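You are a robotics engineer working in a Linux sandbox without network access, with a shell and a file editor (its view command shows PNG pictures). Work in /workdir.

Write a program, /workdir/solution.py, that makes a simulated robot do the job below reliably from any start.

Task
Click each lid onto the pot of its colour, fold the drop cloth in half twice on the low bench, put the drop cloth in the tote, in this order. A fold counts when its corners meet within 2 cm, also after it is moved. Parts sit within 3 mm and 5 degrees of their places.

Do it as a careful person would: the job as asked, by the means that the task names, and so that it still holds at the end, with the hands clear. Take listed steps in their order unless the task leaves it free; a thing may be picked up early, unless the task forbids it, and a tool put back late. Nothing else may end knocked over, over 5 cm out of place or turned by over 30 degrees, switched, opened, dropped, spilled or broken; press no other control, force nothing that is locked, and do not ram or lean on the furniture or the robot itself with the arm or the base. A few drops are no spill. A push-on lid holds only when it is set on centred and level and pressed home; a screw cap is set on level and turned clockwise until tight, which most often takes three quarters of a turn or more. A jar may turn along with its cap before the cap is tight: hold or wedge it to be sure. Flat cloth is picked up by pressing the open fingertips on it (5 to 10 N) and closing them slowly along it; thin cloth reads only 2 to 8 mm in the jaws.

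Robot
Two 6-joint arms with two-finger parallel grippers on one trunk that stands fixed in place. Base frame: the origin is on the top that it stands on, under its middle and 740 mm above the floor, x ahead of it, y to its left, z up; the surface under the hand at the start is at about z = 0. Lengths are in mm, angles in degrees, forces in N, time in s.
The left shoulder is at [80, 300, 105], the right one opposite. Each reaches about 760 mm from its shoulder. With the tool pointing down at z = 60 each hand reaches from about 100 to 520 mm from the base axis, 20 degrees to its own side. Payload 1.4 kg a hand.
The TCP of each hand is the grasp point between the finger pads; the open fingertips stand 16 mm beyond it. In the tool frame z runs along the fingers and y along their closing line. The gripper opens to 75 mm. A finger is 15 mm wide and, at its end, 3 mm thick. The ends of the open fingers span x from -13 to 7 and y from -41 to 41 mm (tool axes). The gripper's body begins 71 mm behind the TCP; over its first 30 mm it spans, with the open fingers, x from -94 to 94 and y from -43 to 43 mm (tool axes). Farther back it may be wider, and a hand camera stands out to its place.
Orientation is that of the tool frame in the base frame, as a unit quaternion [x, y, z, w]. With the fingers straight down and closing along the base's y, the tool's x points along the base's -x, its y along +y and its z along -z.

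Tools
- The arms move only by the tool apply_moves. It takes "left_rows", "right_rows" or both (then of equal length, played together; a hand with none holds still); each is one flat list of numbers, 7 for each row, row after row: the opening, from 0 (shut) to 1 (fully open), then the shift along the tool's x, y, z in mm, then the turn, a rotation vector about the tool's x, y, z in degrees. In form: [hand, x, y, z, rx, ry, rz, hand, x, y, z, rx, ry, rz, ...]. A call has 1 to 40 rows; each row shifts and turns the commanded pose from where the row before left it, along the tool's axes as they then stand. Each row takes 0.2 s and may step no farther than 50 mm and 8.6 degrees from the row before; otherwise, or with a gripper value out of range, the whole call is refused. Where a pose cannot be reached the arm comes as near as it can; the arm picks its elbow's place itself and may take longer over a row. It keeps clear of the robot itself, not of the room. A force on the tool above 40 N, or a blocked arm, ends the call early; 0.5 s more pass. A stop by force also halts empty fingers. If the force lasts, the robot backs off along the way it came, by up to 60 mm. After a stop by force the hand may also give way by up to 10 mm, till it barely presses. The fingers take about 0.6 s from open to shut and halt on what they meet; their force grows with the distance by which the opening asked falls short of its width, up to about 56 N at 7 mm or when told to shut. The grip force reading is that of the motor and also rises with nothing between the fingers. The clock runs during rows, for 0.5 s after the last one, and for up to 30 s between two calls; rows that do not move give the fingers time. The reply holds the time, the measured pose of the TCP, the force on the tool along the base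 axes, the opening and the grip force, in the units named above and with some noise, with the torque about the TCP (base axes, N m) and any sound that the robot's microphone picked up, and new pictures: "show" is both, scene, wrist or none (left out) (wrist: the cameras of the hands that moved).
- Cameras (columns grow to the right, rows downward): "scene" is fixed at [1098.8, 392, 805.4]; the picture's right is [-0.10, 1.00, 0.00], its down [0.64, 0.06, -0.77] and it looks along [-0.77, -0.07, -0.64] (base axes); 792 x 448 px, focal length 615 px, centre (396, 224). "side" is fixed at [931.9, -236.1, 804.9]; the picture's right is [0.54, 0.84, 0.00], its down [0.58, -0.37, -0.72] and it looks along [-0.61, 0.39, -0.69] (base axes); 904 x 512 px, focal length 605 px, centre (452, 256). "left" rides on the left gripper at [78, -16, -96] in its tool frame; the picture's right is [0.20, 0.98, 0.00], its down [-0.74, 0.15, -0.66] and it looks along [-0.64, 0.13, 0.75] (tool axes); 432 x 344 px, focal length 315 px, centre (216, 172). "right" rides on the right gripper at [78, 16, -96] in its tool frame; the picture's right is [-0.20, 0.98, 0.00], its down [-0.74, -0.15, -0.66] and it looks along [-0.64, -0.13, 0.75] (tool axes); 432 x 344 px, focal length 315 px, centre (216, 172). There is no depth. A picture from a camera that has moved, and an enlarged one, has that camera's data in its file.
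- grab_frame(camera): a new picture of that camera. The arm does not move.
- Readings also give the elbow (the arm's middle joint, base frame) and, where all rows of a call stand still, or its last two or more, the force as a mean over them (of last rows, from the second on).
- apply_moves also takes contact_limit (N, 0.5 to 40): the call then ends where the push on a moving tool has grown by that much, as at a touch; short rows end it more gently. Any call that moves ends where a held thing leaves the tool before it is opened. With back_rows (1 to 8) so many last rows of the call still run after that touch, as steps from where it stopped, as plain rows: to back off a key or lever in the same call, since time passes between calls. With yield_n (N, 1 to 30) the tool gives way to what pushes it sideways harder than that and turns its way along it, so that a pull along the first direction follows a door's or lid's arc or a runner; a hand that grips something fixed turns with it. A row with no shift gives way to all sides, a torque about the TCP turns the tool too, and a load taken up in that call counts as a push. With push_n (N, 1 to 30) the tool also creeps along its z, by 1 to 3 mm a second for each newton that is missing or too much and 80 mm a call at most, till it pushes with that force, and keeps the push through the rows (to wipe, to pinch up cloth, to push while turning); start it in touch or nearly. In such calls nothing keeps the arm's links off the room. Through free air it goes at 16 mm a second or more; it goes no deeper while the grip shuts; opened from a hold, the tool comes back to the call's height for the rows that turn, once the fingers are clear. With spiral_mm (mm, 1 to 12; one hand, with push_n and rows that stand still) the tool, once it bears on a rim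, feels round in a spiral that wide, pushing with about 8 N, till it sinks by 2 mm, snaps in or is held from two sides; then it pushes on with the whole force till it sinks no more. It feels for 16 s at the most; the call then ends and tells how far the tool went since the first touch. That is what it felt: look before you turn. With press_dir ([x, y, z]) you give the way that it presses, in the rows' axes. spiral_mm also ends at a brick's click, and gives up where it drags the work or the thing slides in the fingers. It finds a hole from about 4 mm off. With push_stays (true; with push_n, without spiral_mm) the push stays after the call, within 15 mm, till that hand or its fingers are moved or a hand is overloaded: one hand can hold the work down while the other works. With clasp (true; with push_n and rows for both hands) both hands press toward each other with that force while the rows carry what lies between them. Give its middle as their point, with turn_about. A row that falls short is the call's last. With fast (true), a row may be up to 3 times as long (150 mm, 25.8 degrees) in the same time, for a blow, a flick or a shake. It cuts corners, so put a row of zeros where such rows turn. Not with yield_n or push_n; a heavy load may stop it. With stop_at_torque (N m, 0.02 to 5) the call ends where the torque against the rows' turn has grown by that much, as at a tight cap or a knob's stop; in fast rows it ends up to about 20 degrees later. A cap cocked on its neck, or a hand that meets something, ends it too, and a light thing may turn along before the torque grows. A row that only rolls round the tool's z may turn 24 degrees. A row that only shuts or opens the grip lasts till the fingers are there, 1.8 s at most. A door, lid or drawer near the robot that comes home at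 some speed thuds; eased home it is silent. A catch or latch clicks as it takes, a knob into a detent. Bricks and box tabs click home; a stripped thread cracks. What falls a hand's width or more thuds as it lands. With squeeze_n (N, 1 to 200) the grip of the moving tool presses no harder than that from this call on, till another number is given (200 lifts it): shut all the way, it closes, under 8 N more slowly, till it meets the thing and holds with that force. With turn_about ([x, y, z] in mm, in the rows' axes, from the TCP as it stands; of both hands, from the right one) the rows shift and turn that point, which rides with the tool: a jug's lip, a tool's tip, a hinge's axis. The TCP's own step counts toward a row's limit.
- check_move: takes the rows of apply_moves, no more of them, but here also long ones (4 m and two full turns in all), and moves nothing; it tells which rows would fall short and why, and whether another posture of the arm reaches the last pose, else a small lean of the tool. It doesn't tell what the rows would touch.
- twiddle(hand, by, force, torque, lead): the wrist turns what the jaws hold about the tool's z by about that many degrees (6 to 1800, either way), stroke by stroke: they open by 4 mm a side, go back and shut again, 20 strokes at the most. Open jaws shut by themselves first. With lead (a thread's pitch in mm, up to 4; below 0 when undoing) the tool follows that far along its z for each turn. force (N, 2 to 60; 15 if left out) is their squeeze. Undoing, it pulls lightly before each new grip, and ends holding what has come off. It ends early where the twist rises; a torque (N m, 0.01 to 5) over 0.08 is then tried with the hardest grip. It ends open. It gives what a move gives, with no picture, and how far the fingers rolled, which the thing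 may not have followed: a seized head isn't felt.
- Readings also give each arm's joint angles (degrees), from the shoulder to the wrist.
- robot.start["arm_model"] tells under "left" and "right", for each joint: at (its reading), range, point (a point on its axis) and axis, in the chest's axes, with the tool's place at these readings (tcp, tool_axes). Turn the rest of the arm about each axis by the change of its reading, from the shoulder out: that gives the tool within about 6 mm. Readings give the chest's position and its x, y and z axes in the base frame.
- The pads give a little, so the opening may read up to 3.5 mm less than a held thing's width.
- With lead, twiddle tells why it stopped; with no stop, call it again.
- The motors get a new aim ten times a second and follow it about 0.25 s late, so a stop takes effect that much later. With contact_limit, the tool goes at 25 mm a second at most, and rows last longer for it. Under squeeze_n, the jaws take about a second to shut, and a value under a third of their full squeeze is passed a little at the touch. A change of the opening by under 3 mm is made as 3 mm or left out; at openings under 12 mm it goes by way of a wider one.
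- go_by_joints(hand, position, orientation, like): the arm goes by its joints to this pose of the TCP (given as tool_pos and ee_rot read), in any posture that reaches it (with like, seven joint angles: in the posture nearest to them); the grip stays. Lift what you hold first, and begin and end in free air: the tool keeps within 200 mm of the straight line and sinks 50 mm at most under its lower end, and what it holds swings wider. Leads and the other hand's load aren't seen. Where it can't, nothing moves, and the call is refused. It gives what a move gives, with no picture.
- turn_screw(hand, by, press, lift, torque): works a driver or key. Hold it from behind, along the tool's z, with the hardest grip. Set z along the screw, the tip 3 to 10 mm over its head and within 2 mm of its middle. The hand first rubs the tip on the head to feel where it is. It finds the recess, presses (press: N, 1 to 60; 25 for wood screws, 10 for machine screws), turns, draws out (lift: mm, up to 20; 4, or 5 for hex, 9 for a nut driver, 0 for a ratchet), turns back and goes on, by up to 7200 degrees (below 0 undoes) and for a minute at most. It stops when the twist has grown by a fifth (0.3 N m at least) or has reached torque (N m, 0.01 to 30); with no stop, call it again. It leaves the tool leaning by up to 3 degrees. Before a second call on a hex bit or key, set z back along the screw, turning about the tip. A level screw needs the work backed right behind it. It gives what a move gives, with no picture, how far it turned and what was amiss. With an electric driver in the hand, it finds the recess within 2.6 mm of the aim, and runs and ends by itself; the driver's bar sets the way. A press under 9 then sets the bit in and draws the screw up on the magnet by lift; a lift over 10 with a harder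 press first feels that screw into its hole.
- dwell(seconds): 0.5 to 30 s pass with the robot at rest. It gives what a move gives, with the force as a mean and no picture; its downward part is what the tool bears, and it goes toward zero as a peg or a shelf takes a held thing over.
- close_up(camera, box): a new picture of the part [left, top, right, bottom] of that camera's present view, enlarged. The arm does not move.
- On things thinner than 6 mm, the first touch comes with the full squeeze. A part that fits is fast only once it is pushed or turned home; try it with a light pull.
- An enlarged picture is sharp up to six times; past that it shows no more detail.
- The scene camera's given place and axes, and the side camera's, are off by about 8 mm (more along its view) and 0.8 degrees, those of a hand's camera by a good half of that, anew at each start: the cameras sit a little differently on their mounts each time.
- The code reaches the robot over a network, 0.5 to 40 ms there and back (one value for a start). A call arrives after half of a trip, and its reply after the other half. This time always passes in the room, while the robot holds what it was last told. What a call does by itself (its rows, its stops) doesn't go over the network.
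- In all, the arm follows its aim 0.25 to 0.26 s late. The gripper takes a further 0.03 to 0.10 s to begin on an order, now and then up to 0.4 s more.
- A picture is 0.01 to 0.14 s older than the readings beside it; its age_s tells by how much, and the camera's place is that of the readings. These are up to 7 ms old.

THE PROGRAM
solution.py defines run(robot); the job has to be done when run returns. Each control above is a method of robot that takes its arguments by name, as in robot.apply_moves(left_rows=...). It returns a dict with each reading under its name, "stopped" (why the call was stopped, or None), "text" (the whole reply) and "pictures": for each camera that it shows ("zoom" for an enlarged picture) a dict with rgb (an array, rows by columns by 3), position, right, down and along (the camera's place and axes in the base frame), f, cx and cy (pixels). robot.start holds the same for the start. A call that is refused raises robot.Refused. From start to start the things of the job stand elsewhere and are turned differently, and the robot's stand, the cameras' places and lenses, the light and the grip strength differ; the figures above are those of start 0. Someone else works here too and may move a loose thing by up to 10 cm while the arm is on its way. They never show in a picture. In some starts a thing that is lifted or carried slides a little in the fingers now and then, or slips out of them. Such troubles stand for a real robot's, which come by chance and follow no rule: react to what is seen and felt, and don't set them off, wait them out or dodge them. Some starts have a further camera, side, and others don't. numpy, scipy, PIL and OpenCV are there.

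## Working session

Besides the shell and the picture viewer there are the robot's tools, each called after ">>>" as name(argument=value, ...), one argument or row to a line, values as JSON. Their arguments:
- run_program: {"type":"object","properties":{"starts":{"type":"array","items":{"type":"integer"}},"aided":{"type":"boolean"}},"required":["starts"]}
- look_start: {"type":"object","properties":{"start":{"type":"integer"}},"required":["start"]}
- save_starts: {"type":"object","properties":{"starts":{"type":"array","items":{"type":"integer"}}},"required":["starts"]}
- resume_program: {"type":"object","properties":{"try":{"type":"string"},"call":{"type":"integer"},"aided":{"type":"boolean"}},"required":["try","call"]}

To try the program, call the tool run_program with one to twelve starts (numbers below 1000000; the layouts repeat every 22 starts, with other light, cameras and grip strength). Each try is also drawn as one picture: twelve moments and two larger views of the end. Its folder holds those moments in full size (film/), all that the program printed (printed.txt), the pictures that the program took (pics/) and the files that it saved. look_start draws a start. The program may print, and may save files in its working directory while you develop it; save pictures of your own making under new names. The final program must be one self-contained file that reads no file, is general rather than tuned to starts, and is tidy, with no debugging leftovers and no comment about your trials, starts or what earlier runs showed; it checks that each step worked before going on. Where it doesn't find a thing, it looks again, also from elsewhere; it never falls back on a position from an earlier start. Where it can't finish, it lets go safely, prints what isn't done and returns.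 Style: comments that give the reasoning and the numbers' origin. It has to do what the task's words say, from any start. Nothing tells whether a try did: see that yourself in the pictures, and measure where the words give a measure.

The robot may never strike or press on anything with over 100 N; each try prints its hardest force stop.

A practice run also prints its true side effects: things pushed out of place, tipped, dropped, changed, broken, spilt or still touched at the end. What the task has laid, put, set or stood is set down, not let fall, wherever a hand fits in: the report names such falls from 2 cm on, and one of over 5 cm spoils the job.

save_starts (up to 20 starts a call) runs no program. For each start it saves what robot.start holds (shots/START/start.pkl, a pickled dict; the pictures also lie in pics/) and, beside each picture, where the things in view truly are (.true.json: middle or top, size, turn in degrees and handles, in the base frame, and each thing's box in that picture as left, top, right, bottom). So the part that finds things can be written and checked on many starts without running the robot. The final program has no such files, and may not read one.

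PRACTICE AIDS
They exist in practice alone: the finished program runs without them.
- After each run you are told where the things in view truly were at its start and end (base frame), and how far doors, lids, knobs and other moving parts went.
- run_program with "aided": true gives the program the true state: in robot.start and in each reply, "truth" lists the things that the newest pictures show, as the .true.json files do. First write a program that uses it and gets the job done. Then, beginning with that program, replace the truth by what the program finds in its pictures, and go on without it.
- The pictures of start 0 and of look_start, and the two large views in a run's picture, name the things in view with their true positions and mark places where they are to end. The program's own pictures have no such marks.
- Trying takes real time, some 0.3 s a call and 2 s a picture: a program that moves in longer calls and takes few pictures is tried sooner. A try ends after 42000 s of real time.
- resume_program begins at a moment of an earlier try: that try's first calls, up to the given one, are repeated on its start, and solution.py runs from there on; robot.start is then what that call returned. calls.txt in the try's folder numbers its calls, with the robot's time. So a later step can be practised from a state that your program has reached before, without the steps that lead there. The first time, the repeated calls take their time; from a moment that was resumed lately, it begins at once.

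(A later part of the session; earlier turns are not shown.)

```bash
cd /workdir && cat src/d_survey.py
```

```text
# ----------------------------------------------------------------------------
# The survey: finding pots, lids and tote, and calibrating on them
# ----------------------------------------------------------------------------

# Where things may stand: the part of the low bench that an arm can reach.
BENCH_X, BENCH_Y = np.arange(60, 760, 6.0), np.arange(-900, 1000, 6.0)
FINGER_END = np.array([4.7, 1.7, 15.5])  # a finger's outermost point; y from its pad


class Clutter:
    """Stands for whatever has not been found yet; a crumpled cloth is the highest."""

    @staticmethod
    def distance(points):
        return points[..., 2] - 100


class Fingers:
    """The hand as a body in its own picture: it rides on the joints with the camera."""

    def __init__(self, shot):
        self.shot = shot

    @property
    def place(self):
        return self.shot.tcp

    @property
    def axes(self):
        return self.shot.tool

    @property
    def twists(self):
        twists = {unknown: twist.copy() for unknown, twist in self.shot.twists.items()}
        twists[self.shot.arm.errors][:, 12:18] = 0  # the mount moves the camera alone
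        return twists


def sight_fingers(shots):
    """Finds the fingertips, which tie the camera to the hand. Over several pictures only
    the black fingers stay dark."""
    shot = shots[0]
    bright = np.percentile([s.rgb.max(2) for s in shots], 70, axis=0).astype(np.float32)
    points, pixels = [], []
    for side in (-1, 1):
        end = FINGER_END * [1, side, 1] + [0, side * shot.opening / 2, 0]
        root = end - [6, -3 * side, 25]
        guess, behind = shot.pixel(shot.tcp + np.array([end, root]) @ shot.tool.T)
        corner = np.round(guess).astype(int) - 35
        window = cv2.resize(bright[corner[1]:corner[1] + 80, corner[0]:corner[0] + 70], None,
                            fx=4, fy=4)
        dark = window < np.percentile(window, [8, 70]).mean()
        labels = cv2.connectedComponents(dark.astype(np.uint8))[1]
        if dark[-1].any():
            finger = labels == np.bincount(labels[-1][dark[-1]]).argmax()
            inside = (np.argwhere(finger)[:, ::-1] + 0.5) / 4 - 0.5 + corner
            ahead = inside @ unit(guess - behind)
            points.append(end)
            pixels.append(inside[ahead > ahead.max() - 3].mean(0))
    return [Sighting.of_points(shot, Fingers(shot), np.array(points), np.array(pixels), 0.6)
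            ] if points else []


def densest(shots, colours, size):
    """The place on the bench round which the pictures show most of all these colours."""
    x, y = grid(BENCH_X, BENCH_Y)
    places = np.c_[x, y, 0 * x + 30]
    total = 0
    for shot in shots:
        maps = [cv2.GaussianBlur(shot.sample(shot.scores[c], places).reshape(len(BENCH_X), -1) ** 2,
                                 (0, 0), size / 6, borderType=cv2.BORDER_CONSTANT) for c in colours]
        total = total + np.prod(maps, 0) ** (1 / len(colours))
    return at_height(places[total.argmax()], 0)


def square_round(centre, half, step, z):
    x, y = grid(*[np.arange(-half, half + 1, step)] * 2)
    return at_height(centre + np.c_[x, y, x], z)


def quality(sightings):
    """The share of a body's visible outline that lies on an edge of its colour."""
    fitting = visible = 0
    for sighting in sightings:
        tolerance = max(1.2, 1.0 / sighting.shot.mm_per_pixel(sighting.body.place))
        fitting += (np.abs(sighting.misfit()[0]) * sighting.noise < tolerance).sum()
        visible += sighting.visible
    return fitting / max(visible, 20)


def trace(shots, body, known, reach):
    """Fits one body to these pictures, ever more narrowly. Gives the last sightings."""
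    for reach in np.geomspace(reach, 1.5, 4):
        seen = [s for s in (match_outline(shot, body, known, reach) for shot in shots) if s]
        adjust([s for s in seen if s.share > 0.3], [body.pose], 2)
    return seen


def seek(shots, colour, kind, places, known):
    """The likeliest pot or lid of this colour at one of these places, and how sure it is."""
    fit, views = 0.0, 0.0
    for shot in shots:
        taken = shot.hidden.copy()
        for body in known:
            if body.colour == colour:
                parts = body.outline((shot.place - body.place) @ body.axes)
                rim = body.place + np.vstack([part[0] for part in parts]) @ body.axes.T
                pixels = np.clip(shot.pixel(rim), -9000, 9000).astype(np.int32)
                cv2.fillConvexPoly(taken, cv2.convexHull(pixels), 1)
        middles = places + 0.7 * kind.HEIGHT * UP
        free = shot.shows(middles) & (shot.sample(taken, middles) == 0)
        fit, views = fit + free * pattern_fit(shot, colour, kind, places), views + free
    fit /= np.maximum(views, max(1, len(shots) / 3))
    best = None, 0.0
    for _ in range(3):
        place, peak = places[fit.argmax()], fit.max()
        if peak < 0.25:
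            break
        body = kind(colour, place, kind.GIVE)
        sure = quality(trace(shots, body, known, 8))
        best = max(best, (body, sure * min(1, peak + 0.45)), key=lambda pair: pair[1])
        fit[norm(places - place) < 30] = 0
    return best


def seek_tote(shot, around):
    places = square_round(around, 150, 10, 0)
    yaws = np.arange(-90, 90, 6) * DEG
    fits = np.array([pattern_fit(shot, "blue", Tote, places, yaw) for yaw in yaws])
    yaw, place = np.unravel_index(fits.argmax(), fits.shape)
    tote = Tote("blue", places[place], Tote.GIVE, yaws[yaw])
    sightings = lock_on(shot, [tote], [tote.pose], 22)
    share = sightings[0].share if sightings else 0
    return tote, share * min(1, fits.max() + 0.3)


class Surveyor(Mover):
    def __init__(self, robot):
        super().__init__(robot)
        pictures = robot.start["pictures"]
        self.cameras = {name: Unknown(np.repeat([7, 12, 0.6 * DEG], [2, 1, 3]))
                        for name in ("scene", "side") if name in pictures}
        self.wide = {name: FixedShot(pictures[name], errors, ())
                     for name, errors in self.cameras.items()}
        self.mounts = {arm: HandShot(pictures[arm.name], arm, self.other(arm)) for arm in self.arms}
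        self.pots, self.lids, self.capped, self.tote = {}, {}, {}, None
        self.board = None  # its middle
        self.sightings = []

    @property
    def bodies(self):
        return [*self.pots.values(), *self.lids.values(), *self.capped.values(),
                *([self.tote] if self.tote else [])]

    # -- taking pictures ------------------------------------------------------

    def fixed_shots(self, points=None):
        """A picture from each fixed camera, enlarged to these points if any are given."""
        shots = []
        for name, wide in self.wide.items():
            if points is None:
                picture = self.robot.grab_frame(camera=name)["pictures"][name]
            else:
                wide.update()
                pixels = wide.pixel(points)
                low, high = np.maximum(pixels.min(0), 0), np.minimum(pixels.max(0), wide.size)
                if np.any(high - low < 20):
                    continue
                box = [int(v) for v in (*low, *high)]
                picture = self.robot.close_up(camera=name, box=box)["pictures"]["zoom"]
            shots.append(FixedShot(picture, wide.errors, self.arms))
        return shots

    def hand_shot(self, arm):
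        """A row at rest lets the arm settle, and gives picture and readings together."""
        self.take(self.robot.apply_moves(**{arm.name + "_rows": [arm.grip] + [0.0] * 6},
                                         show="wrist"))
        return HandShot(self.reply["pictures"][arm.name], arm, self.other(arm))

    def blocked(self, arm, q, points):
        """The share of the fixed cameras' lines of sight to the points that the arm cuts."""
        centres, radii = arm.bulk(q)
        centres, radii = centres[..., radii > 12, None, :], radii[radii > 12, None]
        cut = []
        for wide in self.wide.values():
            rays = unit(points - wide.place)
            miss = norm(np.cross(centres - wide.place, rays))
            cut.append((miss < radii + 20).any(-2).mean(-1))
        return np.mean(cut, 0)

    def park(self, points, arms=None):
        """Draws the arms in, out of the fixed cameras' way to these points."""
        for arm in arms or self.arms:
            yaws, postures = grid(np.arange(0, 121, 15) * arm.side, np.arange(3))
            q = np.c_[yaws, np.array([[-32, 12, -10], [-12, -8, -10], [15, -20, -10]])[postures],
                      0 * yaws, 0 * yaws] * DEG
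            q = np.vstack([arm.q, q[self.is_free(arm, q)]])
            cost = self.blocked(arm, q, points) + 0.012 * norm(q - arm.q)
            cost += (arm.forward(q)[0][:, 2] < 135) | (q[:, 0] * arm.side < -5 * DEG)
            for k in np.argsort(cost)[:6]:
                if k == 0:
                    break
                path = self.route(arm, q[k])
                if path is not None and self.follow({arm: path}, 260):
                    break

    # -- calibration ----------------------------------------------------------

    def refit(self, rounds=3):
        unknowns = {u: None for s in self.sightings for u in (*s.shot.twists, *s.body.twists)}
        if unknowns:
            adjust(self.sightings, list(unknowns), rounds)

    def align(self, shot, reach, others=()):
        """Lays a new picture on the known things, from up to so many mm off. Gives the
        sightings that fit, and leaves the shot's own pose there."""
        own = shot.play if isinstance(shot, HandShot) else shot.errors
        give, before = own.give, own.value.copy()
        if isinstance(shot, HandShot):
            own.give = np.full(6, max(reach / 25, 0.3) * DEG)
        if reach > 14:
            scale = min(shot.mm_per_pixel(body.place) for body in self.bodies)
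            adjust(rough_shift(shot, self.bodies, min(reach / scale, 75)), [own])
        found = lock_on(shot, self.bodies, [own], min(reach, 14), others)
        own.give = give
        found = [s for s in found if s.share > 0.5]
        if sum(len(s.points) for s in found) < 25:
            own.value[:] = before
            shot.update()
            return []
        return found

    def discover(self, shots, around, span=260):
        """Adds the missing pots and lids that these pictures show."""
        for colour in [colour for colour in HUES if colour not in self.capped]:
            kinds = {kind: known for kind, known in ((Pot, self.pots), (Lid, self.lids))
                     if colour not in known}
            while kinds:
                body, sure = max((seek(shots, colour, kind, square_round(around, span, 5, z),
                                       self.bodies) for kind in kinds for z in kind.LEVELS),
                                 key=lambda pair: pair[1] - 0.002 * abs(pair[0].place[2] - BOARD_TOP)
                                 if pair[0] else 0)
                if sure < 0.6:
                    break
                kinds.pop(type(body))[colour] = body

    def add_shot(self, shot, reach, around):
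        found = self.align(shot, reach) if self.bodies else []
        if found or not self.pots:
            self.discover([shot], around)
            found = [s for s in match_all(shot, self.bodies, 3) if s.share > 0.5]
        self.sightings += found
        self.refit()
        return bool(found)

    def viewpoints(self, arm, targets, count):
        """Postures, as unlike each other as can be, whose camera looks at a target from
        free air. The fingers leave the picture's upper third free."""
        random = np.random.default_rng(len(self.sightings))
        q = random.uniform([-110, -25, -55, -60, -40, -100], [110, 70, 45, -6, 40, 100],
                           (30000, 6)) * DEG
        place, tool = arm.forward(q)
        shot = self.mounts[arm]
        eye = place + tool @ shot.mount[0]
        sight = tool @ (shot.ray(shot.size * [0.5, 0.24]) @ shot.tool)
        chosen = []
        for target in targets:
            way = target - eye
            good = ((unit(way) * sight).sum(1) > np.cos(9 * DEG)) & (place[:, 2] < 300)
            good = np.flatnonzero(good & (way[:, 2] < -0.35 * norm(way)))
            good = good[np.argsort(norm(way[good]))][:250]
            good = good[self.is_free(arm, q[good], 30)]
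            if len(good):
                chosen.append(q[good])
        result = [chosen[0][0]] if chosen else []
        for k in range(1, count if chosen else 0):
            options = chosen[k % len(chosen)]
            apart = norm((options[:, None] - np.array(result)) * [1, 2, 2, 2, 1.5, 0.8]).min(1)
            result.append(options[apart.argmax()])
        return result

    def calibrate(self, arm, board):
        targets = [board + 20 * UP] + ([self.tote.place + 30 * UP] if self.tote else [])
        targets.sort(key=lambda target: norm(target - arm.base))
        targets = [target for target in targets if norm(target - arm.base) < 1200]
        views = self.viewpoints(arm, targets, 10)
        shots = []
        while views:
            # The nearest target first, while the errors are still large; then the shortest way.
            q = views.pop(int(np.argmin([norm(v - arm.q) for v in views])) if shots else 0)
            path = self.route(arm, q)
            if path is None or not self.follow({arm: path}, 260):
                continue
            shot = self.hand_shot(arm)
            if self.add_shot(shot, 70 if len(shots) < 2 else 35, board):
                shots.append(shot)
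        if len(shots) < 4:
            raise Trouble(f"the {arm.name} hand's camera finds too little to calibrate on")
        self.sightings += sight_fingers(shots)
        arm.blur = 2.0

    def rematch(self, shots):
        """Matches the pictures anew, now that they fit together."""
        self.sightings = [s for s in self.sightings
                          if isinstance(s.body, Fingers) or s.shot not in shots]
        for shot in shots:
            self.sightings += [s for s in match_all(shot, self.bodies, 3) if s.share > 0.5]
        self.refit()

    def find_lids(self, shots):
        """One picture cannot tell a lid's height, so they are sought again in all together."""
        self.sightings = [s for s in self.sightings if s.body not in self.lids.values()]
        self.lids = {}
        near = sorted(shots, key=lambda shot: shot.mm_per_pixel(self.board))
        self.discover([shot for shot in near if shot.shows(self.board, -150)][:10], self.board, 320)
        self.rematch(shots)
        for lid in self.lids.values():
            lid.settle()
        self.rematch(shots)
        self.things = self.bodies

    def survey(self):
        self.things = [Clutter]
        x, y = grid(np.arange(200, 651, 75), np.arange(-600, 851, 75))
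        self.park(np.c_[x, y, 0 * x])
        shots = self.fixed_shots()
        board = densest(shots, ("red", "yellow", "green"), 110)
        tote = densest(shots, ("blue",), 90)
        self.park(np.vstack([square_round(board, 160, 40, 20), square_round(tote, 150, 100, 30)]))

        shots = self.fixed_shots(box_corners(board + 30 * UP, [260, 220, 30]))
        for shot in sorted(shots, key=lambda s: s.mm_per_pixel(board) / s.axes[2, 2] ** 2):
            self.add_shot(shot, 45, board)
        if self.pots:
            board = at_height(np.mean([body.place for body in self.bodies], 0), 0)
        self.board = board
        shots = self.fixed_shots(box_corners(tote + 30 * UP, [280, 260, 30]))
        found, sure = max((seek_tote(shot, tote) for shot in shots), key=lambda pair: pair[1],
                          default=(None, 0))
        if sure > 0.5:
            self.tote = found
            for shot in shots:
                for reach in (20, 10, 4):
                    seen = match_all(shot, [found], reach)
                    adjust(self.sightings + seen, [found.pose, *self.cameras.values()], 2)
                self.sightings += seen

        for arm in sorted(self.arms, key=lambda arm: norm(arm.base - board)):
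            self.calibrate(arm, board)
            self.park(square_round(board, 160, 40, 20), [arm])
        self.find_lids(list({s.shot: None for s in self.sightings}))

    def look_again(self, arm):
        """Finds pots and loose lids anew, with the fixed cameras and from four sides with
        this arm's. What the older pictures told of the cameras and arms is kept."""
        self.things = [Clutter]
        self.park(square_round(self.board, 200, 40, 20))
        shots = self.fixed_shots(box_corners(self.board + 30 * UP, [320, 280, 30]))
        for q in self.viewpoints(arm, [self.board], 4):
            path = self.route(arm, q)
            if path is not None and self.follow({arm: path}, 260):
                shots.append(self.hand_shot(arm))
        self.pots = {}  # the old ones stay in the old pictures; the board may have shifted since
        for colour, lid in self.capped.items():
            self.capped[colour] = Lid(colour, lid.place, [20, 20, 1, DEG, DEG, 1e-4])
            trace(shots, self.capped[colour], [], 12)
        self.find_lids(shots)
```

```bash
cd /workdir && cat src/e_lids.py src/f_hands.py exp/util.py dev/devtools.py exp/c0.py
```

```text
# ----------------------------------------------------------------------------
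# The lids
# ----------------------------------------------------------------------------

LID_JAW = 64.0  # 7 mm of air on each side of a lid, and still clear of its neighbours
RIM = BOARD_TOP + Pot.HEIGHT
SINK = 7.0  # a centred lid drops this far over the rim; the snap is one more mm


def lid_grip(foot, axes, yaw, lean):
    """Fingertip place and tool axes that hold a lid by its wall, the tips 2 mm above its
    foot. The pads' middle line slants 15 degrees to the tool."""
    ahead = 5 * np.tan(np.asarray(lean) - 15 * DEG)[..., None]
    return foot + (along(yaw) * ahead + 2 * UP) @ axes.T, axes @ tool_axes(yaw, lean)


class HeldLid(Lid):
    """A lid in the fingers; grip is its foot and its axes in the tool's frame."""

    def __init__(self, lid, arm):
        super().__init__(lid.colour, lid.place, [1.5, 1.5, 1.5, 2 * DEG, 2 * DEG, 1e-4])
        place, tool = arm.pose
        # Shutting centres the lid between the pads.
        self.grip = (lid.place - place) @ tool * [1, 0, 1], tool.T @ lid.axes

    def ride(self, shot):
        axis = shot.tool @ self.grip[1][:, 2]
        tilt = unit(np.cross(UP, axis)) * np.arccos(np.clip(axis[2], -1, 1))
        self.pose.expected[:] = self.pose.value[:] = np.r_[shot.tcp + shot.tool @ self.grip[0], tilt]

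    def measure(self, shot):
        """Takes the grip from the picture, since the lid may have slid. False if it is gone."""
        for reach in (6, 16):
            self.ride(shot)
            self.pose.give[:5] = np.repeat([reach / 4, reach / 3 * DEG], [3, 2])
            if quality(lock_on(shot, [self], [self.pose], reach)) > 0.5:
                self.grip = (self.place - shot.tcp) @ shot.tool, shot.tool.T @ self.axes
                return True
        return False

    def level_at(self, foot, yaw):
        """The hand's pose that holds the lid level, with its foot there."""
        tool = self.grip[1].T
        tool = turn(2, yaw + np.pi / 2 - heading(tool[:, 1])) @ tool
        return foot - tool @ self.grip[0], tool


class LidFitter(Surveyor):
    def look_closely(self, arm, held=None):
        """A picture that ties the arm to the pots and lids right where it is."""
        shot = self.hand_shot(arm)
        shot.play.value[:] = arm.local
        shot.update()
        if held:
            held.ride(shot)
        if self.align(shot, 10, [held] if held else []):
            arm.local = shot.play.value.copy()
        return shot

    def plan_lid(self, lid, pot, tried):
        """The arm, the lean and the two yaws with the most room at the lid and at the pot."""
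        yaws = np.arange(-180, 180, 10) * DEG
        best = None
        for arm, lean in itertools.product(self.arms, np.arange(-20, 61, 5) * DEG):
            costs = []
            for foot, axes, ignore in ((lid.place, lid.axes, [lid]),
                                       (at_height(pot.place, RIM - SINK), np.eye(3), [lid, pot])):
                tip, tool = lid_grip(foot, axes, yaws, lean + 0 * yaws)
                q = np.array([arm.for_tip(tip + up * UP, tool) for up in (0, 45, 75 - foot[2])])
                room = arm.room_in_joints(q).min(0) / DEG
                gap = self.clearance(arm, q[:2], LID_JAW, ignore, touch=4).min(0)
                cost = np.maximum(12 - room, 0) + np.maximum(10 - gap, 0)
                cost += 2 * np.abs(q[0, :, 4]) + 1.5 * np.abs(q[0, :, 5])
                costs.append(np.where((room > 2.5) & (gap > 1), cost, np.inf))
            # A retry takes the lid another way.
            for tried_arm, tried_lean, tried_yaw in tried:
                costs[0] += 15 * (tried_arm is arm and abs(tried_lean - lean) < 8 * DEG) * (
                    np.abs(yaws - tried_yaw) < 25 * DEG)
            total = costs[0][:, None] + costs[1] + np.abs(yaws[:, None] - yaws)
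            pick, place = np.unravel_index(total.argmin(), total.shape)
            cost = total.min() + abs(lean / DEG - 5) / 4 + norm(self.board - arm.base) / 15
            if np.isfinite(cost) and (best is None or cost < best[0]):
                best = cost, arm, lean, yaws[pick], yaws[place]
        if best is None:
            raise Trouble(f"the {lid.colour} lid lies out of reach")
        return best[1:]

    def pick_lid(self, arm, lid, yaw, lean):
        self.set_jaws({arm: LID_JAW})
        tip, tool = lid_grip(lid.place, lid.axes, yaw, lean)
        self.travel(arm, arm.for_tip(tip + 45 * lid.axes[:, 2], tool))
        earlier = [s for s in self.sightings if s.body is lid]
        for above in (18, 0):
            shot = self.look_closely(arm)
            seen = match_all(shot, [lid], 4, self.bodies)
            adjust(earlier + seen, [lid.pose])
            note('lid seen', quality(seen), lid.place, lid.pose.value[3:5] / DEG)
            if quality(seen) < 0.4:
                raise Trouble(f"the {lid.colour} lid is not where it was")
            tip, tool = lid_grip(lid.place, lid.axes, yaw, lean)
            self.straight(arm, tip + above * lid.axes[:, 2] - tool @ TIP, tool, speed=45)
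        self.settle(arm, tip, 2.5)
        held = HeldLid(lid, arm)
        self.set_jaws({arm: 0}, 5)
        self.wait(arm, 1)
        note('grip', arm.opening, arm.tip - tip)
        if not 43 < arm.opening < 53:
            raise Trouble(f"the fingers missed the {lid.colour} lid")
        return held

    def off_pot(self, arm, held, pot):
        """Looks, and gives the way from the lid's foot to the middle of the pot's rim."""
        shot = self.look_closely(arm, held)
        if arm.opening < 40 or not held.measure(shot):
            raise Trouble(f"the {held.colour} lid has slipped out")
        # The pot as this very picture shows it: what errors remain then cancel out.
        seen = Pot(pot.colour, pot.place, [0.5, 0.5, 0.2, 1e-4, 1e-4, 1e-4])
        others = [body for body in self.bodies if body is not pot] + [held]
        sightings = trace([shot], seen, others, 3)
        if sightings and sightings[0].visible > 20 and quality(sightings) < 0.3:
            raise Trouble(f"the {held.colour} pot is not where it was")
        note('off pot', at_height(seen.place, RIM) - held.place, 'tilt', held.axes[:2, 2] / DEG, 'grip', held.grip[0])
        return at_height(seen.place, RIM) - held.place

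    def dip(self, arm, depth):
        """Lowers the hand by the shoulder alone. That arc is nearly upright, and no other
        joint stirs in its friction."""
        step = depth / -arm.jacobian(arm.q, arm.tip)[2, 1]
        lead = np.sign(depth) * arm.friction(arm.q)[1]
        aim = arm.aim + np.eye(6)[1] * (step + lead - arm.lead[1])
        arm.lead[1] = lead
        self.send({arm: np.linspace(arm.aim, aim, 6)[1:]})

    def set_lid_on(self, arm, held, pot, yaw):
        """Centres the lid just above the rim and lets it down, till it drops over the rim."""
        for _ in range(5):
            for _ in range(6):
                shift = self.off_pot(arm, held, pot) + 3.5 * UP
                tilt = norm(held.axes[:2, 2])
                if tilt > 3.2 * DEG or norm(shift) > 7:
                    self.straight(arm, *held.level_at(held.place + shift + UP, yaw), speed=30)
                elif norm(shift[:2]) > 0.9 or abs(shift[2]) > 2.5:
                    self.settle(arm, arm.tip + shift * [1, 1, abs(shift[2]) > 1.5], 0.6)
                else:
                    break
            self.dip(arm, 3.5 - shift[2] + SINK + 6)
            if self.off_pot(arm, held, pot)[2] > SINK / 2:
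                return
            self.dip(arm, -SINK - 7)
        raise Trouble(f"the {held.colour} lid does not go over the rim")

    def press_home(self, arm, most):
        """Presses ever harder till the snap is heard."""
        rest, self.sounds = arm.aim, ""
        for force in range(6, most + 1, 4):
            if not self.bear(arm, -force * UP, rest):
                return "snap" in self.sounds
            if "snap" in self.sounds:
                break
        note('pressed', force, self.reply[arm.name + '_force'], self.sounds)
        self.bear(arm, 0 * UP, rest)
        return "snap" in self.sounds

    def lid_on_pot(self, arm, pot):
        """The lid as seen on its pot, or None if it does not sit there, centred and level."""
        lid = Lid(pot.colour, at_height(pot.place, RIM - SINK), [2, 2, 2, 3 * DEG, 3 * DEG, 1e-4])
        shot = self.look_closely(arm, None)
        sure = quality(lock_on(shot, [lid], [lid.pose], 6))
        off = lid.place - at_height(pot.place, RIM - SINK)
        note('on pot', sure, off, lid.pose.value[3:5] / DEG)
        sits = norm(off[:2]) < 3 and abs(off[2]) < 3 and norm(lid.axes[:2, 2]) < 5 * DEG
        return lid if sure > 0.5 and sits else None

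    def press_with_fingertips(self, arm, lid):
        """A push on the lid's middle levels it, which the rigid grip may have kept it from."""
        self.set_jaws({arm: 0}, 4)
        top, tool = lid.place + Lid.HEIGHT * UP, arm.pose[1]
        self.straight(arm, top + 6 * UP - tool @ TIP, speed=40)
        self.settle(arm, top + 4 * UP, 1.5)
        self.dip(arm, 10)
        snapped = self.press_home(arm, 34)
        self.dip(arm, -28)
        self.set_jaws({arm: LID_JAW}, 3)
        return snapped

    def fit_lid(self, colour, tried):
        if colour not in self.lids or colour not in self.pots:
            raise Trouble(f"the {colour} lid or its pot is not in sight")
        lid, pot = self.lids[colour], self.pots[colour]
        arm, lean, yaw, pot_yaw = self.plan_lid(lid, pot, tried)
        tried.append((arm, lean, yaw))
        note(colour, arm.name, lean / DEG, yaw / DEG, pot_yaw / DEG)
        self.park(square_round(self.board, 160, 40, 20), [self.other(arm)])
        try:
            held = self.pick_lid(arm, lid, yaw, lean)
            del self.lids[colour]
            self.things = self.bodies
            self.carry_lid(arm, held, lid, pot, pot_yaw)
            snapped = self.press_home(arm, 26)
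        finally:
            self.set_jaws({arm: LID_JAW}, 3)
            self.dip(arm, -np.clip(85 - arm.tip[2], 5, 70))
        lid = self.lid_on_pot(arm, pot)
        for _ in range(2):
            if lid and not snapped:
                snapped = self.press_with_fingertips(arm, lid)
                lid = self.lid_on_pot(arm, pot)
        if not snapped:
            raise Trouble(f"the {colour} lid has not snapped on")
        self.capped[colour] = lid or Lid(colour, at_height(pot.place, RIM - SINK), Lid.GIVE)
        self.things = self.bodies

    def carry_lid(self, arm, held, lid, pot, yaw):
        """Brings the lid onto its pot; if that fails, back down where it came from."""
        start = arm.pose
        above = RIM + 16
        lift = max(above + 25 * norm(lid.axes[:2, 2]) - lid.place[2], 12)
        raised = start[0] + lift * UP, start[1]

        def move(*poses):
            lines = [pose_line(a, b) for a, b in zip((arm.pose, *poses), poses)]
            self.follow({arm: np.vstack([arm.inverse(*line) for line in lines])}, 90)

        try:
            move(raised, held.level_at(at_height(pot.place, above), yaw))
            self.set_lid_on(arm, held, pot, yaw)
        except Trouble:
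            if arm.opening > 40:
                move((arm.pose[0] + 12 * UP, arm.pose[1]), raised, start)
            raise

    def fit_lids(self):
        """Gives what could not be done."""
        undone = []
        for colour in sorted(HUES, key=lambda c: norm(self.pots[c].place) if c in self.pots else 0):
            tried = []
            for tries_left in range(5, -1, -1):
                try:
                    self.fit_lid(colour, tried)
                    break
                except Trouble as trouble:
                    note('trouble:', trouble)
                    if not tries_left:
                        undone.append(str(trouble))
                    self.look_again(min(self.arms, key=lambda arm: norm(arm.base - self.board)))
        return undone


# ----------------------------------------------------------------------------
# Handling cloth: where the fingertips go matters, the hand's attitude less
# ----------------------------------------------------------------------------

def posture(arm, tip, wish, seed, rounds=4):
    """Joint angles near the seed that bring the fingertips there, with the tool's axes as
    near to the wish as the joints' ranges let them be."""
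    q = seed.copy()
    low, high = arm.true_angles(arm.low + 12 * DEG), arm.true_angles(arm.high - 12 * DEG)
    high[2] = 35 * DEG  # bent further, the elbow brings the hand too near the arm's foot
    for _ in range(rounds):
        points, axes, tool = arm.chain(q)
        at = points[6] + tool @ TIP
        excess = np.clip(q, low, high) - q
        # Weights in mm per radian: attitude, joint ends, size of the step.
        slopes = np.vstack([np.cross(axes, at - points[:6]).T, 8 * axes.T,
                            np.diag(40.0 * (excess != 0)), 6 * np.eye(6)])
        misfit = np.r_[tip - at, 8 * to_rotvec(wish @ tool.T), 40 * excess, np.zeros(6)]
        step = np.linalg.lstsq(slopes, misfit, rcond=None)[0]
        q += step / max(1, np.abs(step).max() / (4 * DEG))
    return q


def through(stops, count):
    """So many points on each leg of the way through these stops."""
    return np.vstack([np.linspace(a, b, count + 1)[1:] for a, b in zip(stops, stops[1:])])


class Hands(LidFitter):
    def tip_path(self, arm, tips, wish=None):
        """A joint path along these fingertip places. The attitude goes over to a new wish."""
        q, old = arm.q, arm.wish
        arm.wish = old if wish is None else wish
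        wishes = pose_line((q[:3], old), (q[:3], arm.wish), len(tips) + 1)[1]
        path = [q]
        for tip, axes in zip(tips, wishes[1:]):
            path.append(posture(arm, tip, axes, path[-1]))
        place, tool = arm.forward(np.array(path[1:]))
        if norm(place + tool @ TIP - tips).max() > 12:
            raise Trouble(f"the {arm.name} arm cannot reach")

    def carry(self, ways, wishes=None, speed=150.0, rest=0):
        """Moves these arms' fingertips together through their stops."""
        paths = {arm: self.tip_path(arm, through([arm.tip, *stops], max(4, 48 // len(stops))),
                                    (wishes or {}).get(arm)) for arm, stops in ways.items()}
        return self.follow(paths, speed, rest)

    def plan_pinch(self, arm, place, opening, closing=None, other_q=None):
        """The best tool axes for a pinch there and their cost; closing is a wished heading
        of the closing line."""
        yaw, lean = grid(heading(place - arm.base) + np.arange(-110, 111, 10) * DEG,
                         np.arange(-20, 41, 5) * DEG)
        tools = tool_axes(yaw, lean)
        q = np.array([arm.for_tip(place + up * UP, tools) for up in (0, 50)])
        room = arm.room_in_joints(q).min(0) / DEG
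        cost = np.maximum(14 - room, 0) + np.abs(lean / DEG - 10) / 6 + np.abs(q[0, :, 5])
        if closing is not None:
            cost += 8 * np.abs(np.cos(yaw - closing))
        cost[room < 3] = np.inf
        near = np.argsort(cost)[:min(np.isfinite(cost).sum(), 120)]
        if len(near):
            gap = np.minimum(self.clearance(arm, q[:, near], opening, touch=30).min(0),
                             self.gap_between(arm, q[:, near], other_q).min(0))
            cost = np.where(gap > 4, cost[near] + np.maximum(25 - gap, 0) / 3, np.inf)
        if not len(near) or np.isinf(cost.min()):
            return None, np.inf
        return tools[near[cost.argmin()]], cost.min()

    def squeeze_on(self, arm, place, tool, force=7.0):
        """From just above: presses the open fingertips on the cloth and shuts them slowly."""
        self.straight(arm, place + 7 * UP - tool @ TIP, tool, speed=50, rest=1)
        self.settle(arm, place + 6 * UP, 3, 3)
        self.dip(arm, arm.tip[2] - place[2])
        rest = arm.aim
        self.bear(arm, -force * UP, rest)
        note('pressed', arm.tip - place, self.reply[arm.name + '_force'], 'level', np.arcsin(arm.pose[1][2, 1]) / DEG)
        for _ in range(3):
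            if self.set_jaws({arm: 0}, int(arm.opening / 5) + 2):
                break
            self.bear(arm, -force * UP, rest)
        self.bear(arm, 0 * UP, rest, 2)
        arm.wish = tool
        note('shut', arm.tip - place, arm.opening, arm.squeeze)
def V(*a): return np.array(a,float)
def pinch_at(m,arm,place,opening=34,closing=None,force=7,look=True):
    tool,cost=m.plan_pinch(arm,place,opening,closing);print('pinch',arm.name,place,'cost %.1f'%cost,'lean %.0f'%(np.arccos(-tool[2,2])/DEG),'closing %.0f'%(heading(tool[:,1])/DEG))
    m.set_jaws({arm:opening},2)
    keep=m.things;m.travel(arm,arm.for_tip(place+50*UP,tool))
    if look: m.hand_shot(arm)
    m.squeeze_on(arm,place,tool,force)
    if look: m.hand_shot(arm)
    print('  squeeze %.1f'%(arm.squeeze-arm.empty),arm.opening)
def both(m,text=''):
    for n in m.wide: m.robot.grab_frame(camera=n)
    return cloth(m,text)
def hang(arm,place): return tool_axes(heading(place-arm.base),75*DEG)
def lay_tail(m,a,T,d,length,s=90,drag=230):
    m.carry({a:[at_height(T-80*d,length+15)]},None,220,2)
    m.carry({a:[at_height(T+(drag*.5-80)*d,length-s*.6),at_height(T+(drag-80)*d,length-s)]},None,120,1)
import pickle, time, traceback, sys, os
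np.set_printoptions(precision=1, suppress=True, linewidth=170)
_take = Mover.take
def take(self, reply):
    _take(self, reply)
    extra = [l for l in reply['text'].split('\n') if not any(l.startswith(a) for a in ('clock', 'stops so far', 'left_', 'right_', 'chest', 'left joints', 'right joints', 'pics/', 'picture', 'Picture'))]
    if (extra or reply['stopped']) and not os.environ.get('QUIET'): note('   !', reply['clock'], reply['stopped'], [e[:150] for e in extra])
Mover.take = take
def slim(r):
    return dict(r, pictures={c: dict(p, rgb=int(p['rgb'].sum(dtype=np.int64))) for c, p in r.get('pictures', {}).items()})
class Recorder:
    def __init__(s, robot):
        s._r = robot; s.start = robot.start; s.Refused = robot.Refused; s.n = 0
        s._f = open('replies.pkl', 'wb'); pickle.dump(('start', {}, slim(robot.start)), s._f); s.truth = robot.start.get('truth')
    def __getattr__(s, name):
        def call(**k):
            r = getattr(s._r, name)(**k); s.n += 1; CALLS[0] = s.n
            pickle.dump((name, k, slim(r)), s._f); s._f.flush()
            if r.get('truth'): s.truth = r['truth']
            return r
        return call
def run(robot):
    main(robot if type(robot).__name__ == 'Replay' else Recorder(robot))
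LOG = []
def note(*a):
    line = ' '.join('%.2f' % x if isinstance(x, float) else str(x) for x in a)
    if os.environ.get('QUIET'): return
    if os.path.basename(os.getcwd()) == 'dev': print(line)
    else: open('notes.txt', 'a').write('%d: %s\n' % (CALLS[0], line))
CALLS = [0]
class _P(pickle.Pickler):
    def persistent_id(s, o):
        if isinstance(o, type) and globals().get(o.__name__) is o and o.__module__ == _P.__module__: return o.__name__
        if isinstance(o, Recorder): return 'robot'
def save(m):
    m.sightings = []
    for s in [*m.wide.values(), *m.mounts.values()]: s.__dict__.pop('scores', None); s.__dict__.pop('tints', None)
    _P(open('state.pkl', 'wb')).dump(m.__dict__)
def load(robot, run, kind):
    import glob
    class U(pickle.Unpickler):
        def persistent_load(s, n): return robot if n == 'robot' else globals()[n]
    d = U(open(glob.glob('/workdir/runs/%s*/state.pkl' % run)[0], 'rb')).load()
    m = kind.__new__(kind); m.__dict__.update(d); return m
def cloth(m, text=''):
    t = [t for t in m.robot.truth if t['name'] == 'drop cloth']
    if not t: print(text, 'cloth not in view'); return None
    c = np.array(t[0]['own_corners']); print(text, 't=%.0f' % m.reply['clock'], c.astype(int).tolist(), 'sides', norm(c - np.roll(c, -1, 0)), 'open', t[0]['lies_open'], 'top', t[0]['top_z']); return c
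def peek(m, text='', box=None):
    n = 'side' if 'side' in m.wide else 'scene'
    m.robot.grab_frame(camera=n); return cloth(m, text)
def main(robot):
    m=Hands(robot);m.survey();note('surveyed')
    for a in m.arms:
        m.set_jaws({a:0},5);m.wait(a,2);a.empty=a.squeeze;print(a.name,a.squeeze,a.opening)
    peek(m);save(m)
```

```bash
cd /workdir && cat runs/026_start14/printed.txt | tail -30; cat runs/026_start14/notes.txt; ls runs/026_start14/pics runs/024_start14/pics | head -60; cat runs/024_start14/printed.txt | tail -20; cat dev/pics.py; cat shots/0/pics/000_scene.true.json | head -c 3000
```

```text
tail t=136 [[437, -55, 6], [420, -78, 3], [295, -177, 81], [424, -238, 270]] sides [ 28.8 177.5 236.8 321.5] open 0.13 top 294.0
pinch left [425.7 -82.8   1. ] cost 1.8 lean 20 closing 44
  squeeze -40.1 0.0
up t=159 [[446, -57, 2], [429, -77, 3], [297, -179, 80], [423, -240, 269]] sides [ 26.3 183.7 235.2 324.5] open 0.14 top 292.0
hanging t=167 [[445, -56, 2], [435, -79, 3], [267, -168, 2], [386, -273, 51]] sides [ 25.1 190.1 166.1 230.2] open 0.18 top 81.0
[380.6 -56.1 640.7] -40.699999999999996
Traceback (most recent call last):
  File "solution.py", line 1678, in run
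    main(robot if type(robot).__name__ == 'Replay' else Recorder(robot))
    ~~~~^^^^^^^^^^^^^^^^^^^^^^^^^^^^^^^^^^^^^^^^^^^^^^^^^^^^^^^^^^^^^^^^
  File "solution.py", line 1736, in main
    lay_tail(m,l,V(380,-130,0),V(0,1,0),640-c[:,2].min());c=both(m,'tail')
    ~~~~~~~~^^^^^^^^^^^^^^^^^^^^^^^^^^^^^^^^^^^^^^^^^^^^^
  File "solution.py", line 1723, in lay_tail
    m.carry({a:[at_height(T-80*d,length+15)]},None,220,2)
    ~~~~~~~^^^^^^^^^^^^^^^^^^^^^^^^^^^^^^^^^^^^^^^^^^^^^^
  File "solution.py", line 1614, in carry
    paths = {arm: self.tip_path(arm, through([arm.tip, *stops], max(4, 48 // len(stops))),
                  ~~~~~~~~~~~~~^^^^^^^^^^^^^^^^^^^^^^^^^^^^^^^^^^^^^^^^^^^^^^^^^^^^^^^^^^^
  File "solution.py", line 1609, in tip_path
    raise Trouble(f"the {arm.name} arm cannot reach")
<run_path>.Trouble: the left arm cannot reach
12: pressed [-2.3  1.4 -4.1] [-0.3, 0.8, 6.4] level -0.45
14: shut [-1.5  0.9 -2.3] 0.00 4.50
runs/024_start14/pics:
067_side.json
067_side.png
071_right.json
071_right.png
081_right.json
081_right.png
084_scene.json
084_scene.png
085_side.json
085_side.png
087_scene.json
087_scene.png
088_side.json
088_side.png

runs/026_start14/pics:
091_side.json
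091_side.png
095_scene.json
095_scene.png
096_side.json
096_side.png
099_left.json
099_left.png
109_left.json
109_left.png
111_side.json
111_side.png
116_scene.json
116_scene.png
117_side.json
117_side.png
pinch right [ 376. -160.   12.] cost 0.0 lean 10 closing 115
  squeeze -36.4 8.2
hanging t=121 [[462, -146, 291], [398, -126, 344], [395, -173, 423], [392, -185, 656]] sides [ 85.5  92.  233.3 373.7] open 0.06 top 672.0
tail t=127 [[479, -167, 1], [395, -198, 1], [401, -319, 1], [394, -347, 225]] sides [ 89.5 121.1 225.9 299.7] open 0.12 top 243.0
import sys,glob
from cam import *
run=glob.glob('/workdir/runs/'+sys.argv[1]+'*')[0]
pat=sys.argv[2] if len(sys.argv)>2 else ''
cols=int(sys.argv[3]) if len(sys.argv)>3 else 4
a,z=(int(sys.argv[4]),int(sys.argv[5])) if len(sys.argv)>5 else (1,9999)
import re
fs=[f for f in sorted(glob.glob(run+'/pics/*.png'),key=lambda f:int(f.split('/')[-1].split('_')[0])) if re.search(pat,f.split('/')[-1]) and a<=int(f.split('/')[-1].split('_')[0])<=z]
ims=[]
W=1600//cols
for f in fs:
    im=cv2.imread(f)[:,:,::-1];k=min(W/im.shape[1],W*.66/im.shape[0]);im=cv2.resize(im,None,fx=k,fy=k,interpolation=cv2.INTER_AREA)
    cv2.putText(im,f.split('/')[-1][:-4],(4,14),0,.45,(255,0,255),1);ims.append(im)
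print(len(ims));sheet(ims,cols,'/workdir/view/a.png')
{"time_s": 0.0, "things": [{"name": "pot lid", "centre": [405.0, -89.0, 19.0], "size": [50.0, 50.0, 13.0], "yaw": 90.0, "tilt": 0, "foot_top_z": [12.0, 25.0], "box": [137, 285, 169, 311]}, {"name": "pot lid", "centre": [483.0, -112.0, 19.0], "size": [50.0, 50.0, 13.0], "yaw": 87.0, "tilt": 0, "foot_top_z": [12.0, 25.0], "box": [102, 318, 137, 347]}, {"name": "pot lid", "centre": [245.0, -89.0, 19.0], "size": [50.0, 50.0, 13.0], "yaw": 90.0, "tilt": 0, "foot_top_z": [12.0, 25.0], "box": [172, 226, 201, 248]}, {"name": "pot lid", "centre": [325.0, -89.0, 19.0], "size": [50.0, 50.0, 13.0], "yaw": 90.0, "tilt": 0, "foot_top_z": [12.0, 25.0], "box": [156, 254, 186, 278]}, {"name": "drop cloth", "centre": [383.0, 276.0, 29.0], "corners": [[468.0, 184.0, 1.0], [447.0, 317.0, 32.0], [292.0, 377.0, 1.0], [316.0, 182.0, 6.0]], "top_z": 94.0, "own_corners": [[292.0, 377.0, 1.0], [366.0, 292.0, 1.0], [316.0, 182.0, 6.0], [492.0, 251.0, 2.0]], "lies_open": 0.16, "box": [299, 257, 441, 362]}, {"name": "low bench", "top": [200.0, 330.0, 0.0], "size": [1480.0, 800.0], "yaw": 90.0}, {"name": "tote", "top": [348.0, 734.0, 4.0], "size": [228.0, 298.0], "yaw": 92.0}, {"name": "paint pot board", "centre": [365.0, -35.0, 9.0], "size": [170.0, 310.0, 18.0], "yaw": 90.0, "tilt": 0, "foot_top_z": [0.0, 18.0], "box": [106, 227, 264, 366]}, {"name": "paint pot strip", "centre": [365.0, 1.0, 33.0], "size": [56.0, 266.0, 42.0], "yaw": 90.0, "tilt": 0, "foot_top_z": [12.0, 54.0], "box": [168, 224, 249, 349]}]}
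```

View /workdir/start0/pics/000_side.png

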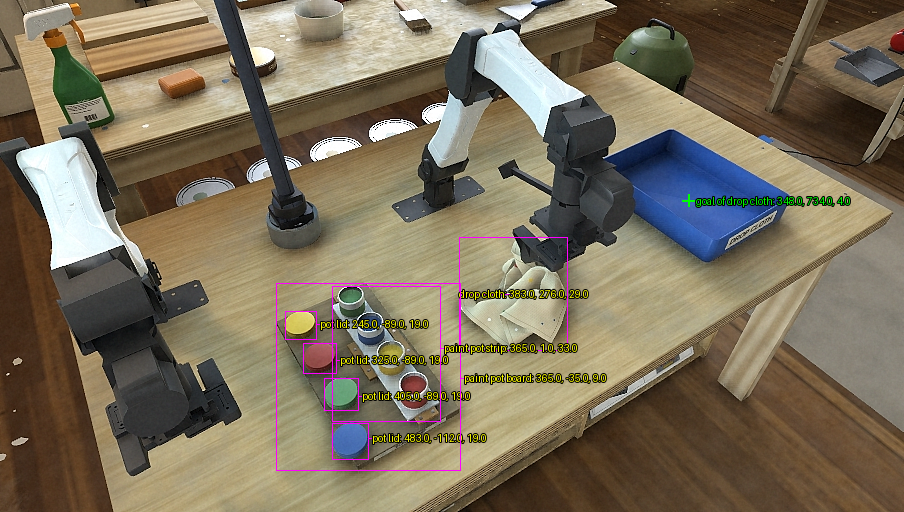

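View /workdir/runs/026_start14/film.png

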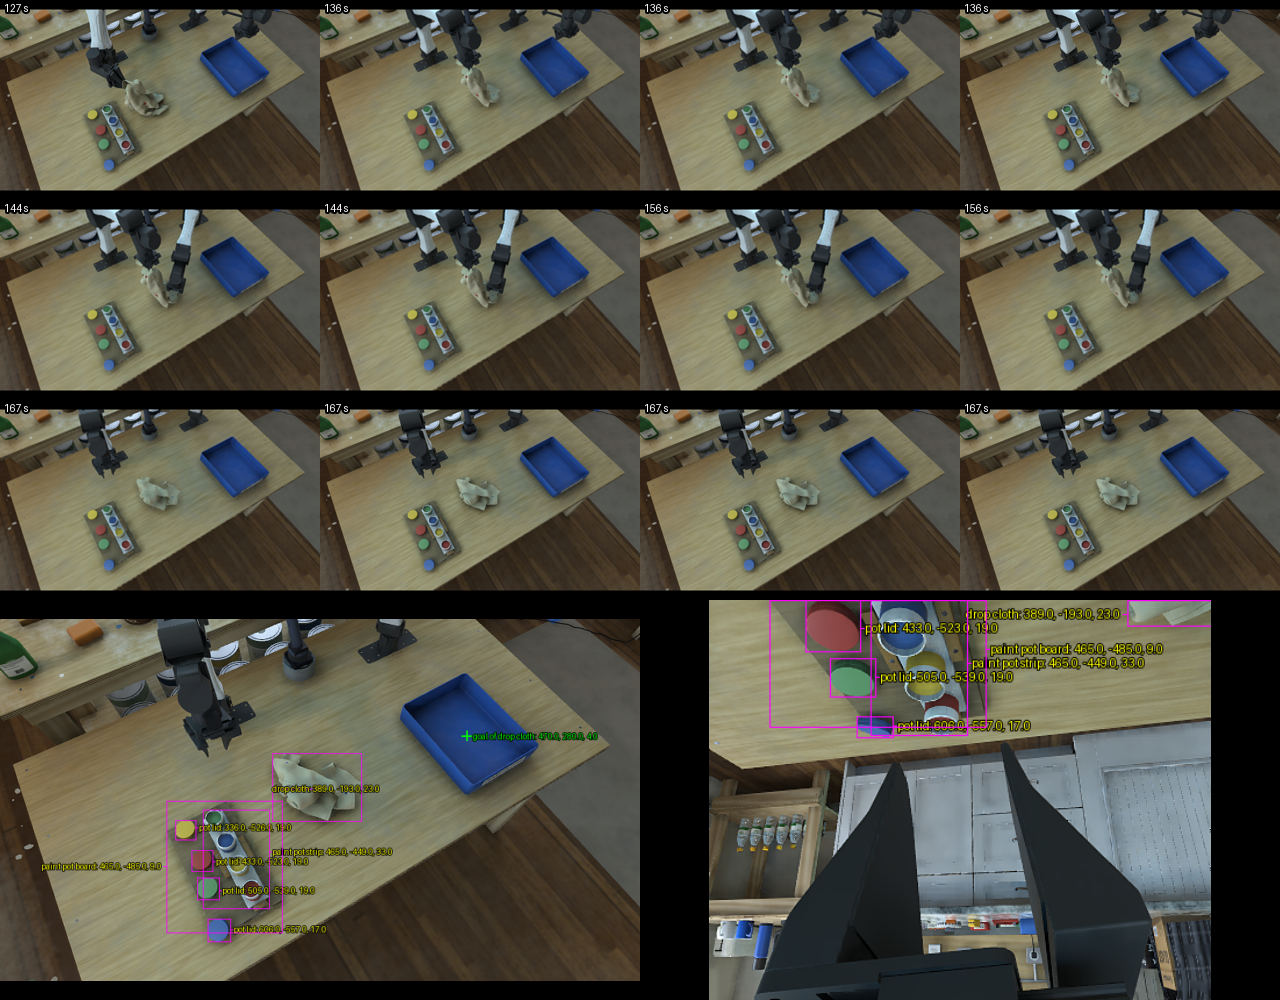

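```bash
cd /workdir && python3 - <<'EOF'
from sub import *
between('f_hands.py','    def squeeze_on(',None,'''    def squeeze_on(self, arm, place, tool, force=7.0):
        """From just above: presses the open fingertips on the cloth and shuts them slowly."""
        self.straight(arm, place + 7 * UP - tool @ TIP, tool, speed=50, rest=1)
        self.settle(arm, place + 6 * UP, 3, 3)
        self.dip(arm, arm.tip[2] - place[2])
        rest = arm.aim
        self.bear(arm, -force * UP, rest)
        note('pressed', arm.tip - place, self.reply[arm.name + '_force'], 'level', np.arcsin(arm.pose[1][2, 1]) / DEG)
        # Small steps near the end would not count as an order to shut.
        widths = np.r_[np.arange(arm.grip * JAW - 8, 11, -8), 0, 0, 0]
        # Rows that stand quite still would each wait for the fingers.
        stir = np.outer(np.arange(len(widths)) % 2, np.eye(6)[5]) * 0.05 * DEG
        if not self.send({arm: arm.aim + stir}, {arm: widths / JAW}):
            self.bear(arm, -force * UP, rest)
            self.set_jaws({arm: 0})
        self.bear(arm, 0 * UP, rest, 2)
        arm.wish = tool
        note('shut', arm.tip - place, arm.opening, arm.squeeze)
''')
EOF
tail -32 exp/_x.py; tail -32 runs/026_start14/calls.txt | cut -c1-150; cd dev; python3 pics.py 026 'left|side' 3
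```

```text
def V(*a): return np.array(a,float)
def pinch_at(m,arm,place,opening=34,closing=None,force=7,look=True):
    tool,cost=m.plan_pinch(arm,place,opening,closing);print('pinch',arm.name,place,'cost %.1f'%cost,'lean %.0f'%(np.arccos(-tool[2,2])/DEG),'closing %.0f'%(heading(tool[:,1])/DEG))
    m.set_jaws({arm:opening},2)
    keep=m.things;m.travel(arm,arm.for_tip(place+50*UP,tool))
    if look: m.hand_shot(arm)
    m.squeeze_on(arm,place,tool,force)
    if look: m.hand_shot(arm)
    print('  squeeze %.1f'%(arm.squeeze-arm.empty),arm.opening)
def both(m,text=''):
    for n in m.wide: m.robot.grab_frame(camera=n)
    return cloth(m,text)
def hang(arm,place): return tool_axes(heading(place-arm.base),75*DEG)
def lay_tail(m,a,T,d,length,s=90,drag=230):
    m.carry({a:[at_height(T-80*d,length+15)]},None,220,2)
    m.carry({a:[at_height(T+(drag*.5-80)*d,length-s*.6),at_height(T+(drag-80)*d,length-s)]},None,120,1)
def main(robot):
    m=load(robot,'024_start14',Hands);r,l=m.right,m.left
    r.wish=tool_axes(0,10*DEG)
    lay_tail(m,r,V(380,-60,0),V(0,-1,0),335);c=both(m,'tail')
    save(m)
    tipc=c[0];d=unit((r.tip-tipc)*[1,1,0])
    pinch_at(m,l,at_height(tipc+30*d,1),34)
    m.carry({l:[l.tip+60*UP]},None,100);peek(m,'up')
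    m.set_jaws({r:40},2);m.carry({r:[r.tip+[-60,-170,0]]},None,200)
    p=V(380,-60,640)
    m.carry({l:[p]},None,220,3);c=both(m,'hanging');print(l.tip,l.squeeze-l.empty)
    lay_tail(m,l,V(380,-130,0),V(0,1,0),640-c[:,2].min());c=both(m,'tail')
    save(m)
60 112.8 s apply_moves
61 114.0 s go_by_joints
62 115.0 s apply_moves
63 115.7 s apply_moves
64 121.1 s apply_moves
65 121.2 s grab_frame
66 121.2 s grab_frame
67 127.4 s apply_moves
68 127.4 s grab_frame
69 127.5 s grab_frame
70 132.9 s apply_moves
71 136.1 s apply_moves
72 136.1 s grab_frame
73 136.2 s grab_frame
74 137.6 s apply_moves
75 140.3 s apply_moves
76 141.1 s apply_moves
77 143.0 s apply_moves
78 144.4 s apply_moves
79 145.7 s apply_moves
80 147.3 s apply_moves
81 148.4 s apply_moves
82 155.6 s apply_moves
83 156.5 s apply_moves
84 157.2 s apply_moves
85 158.8 s apply_moves
86 158.9 s grab_frame
87 160.2 s apply_moves
88 162.2 s apply_moves
89 166.6 s apply_moves
90 166.6 s grab_frame
91 166.7 s grab_frame
6
```

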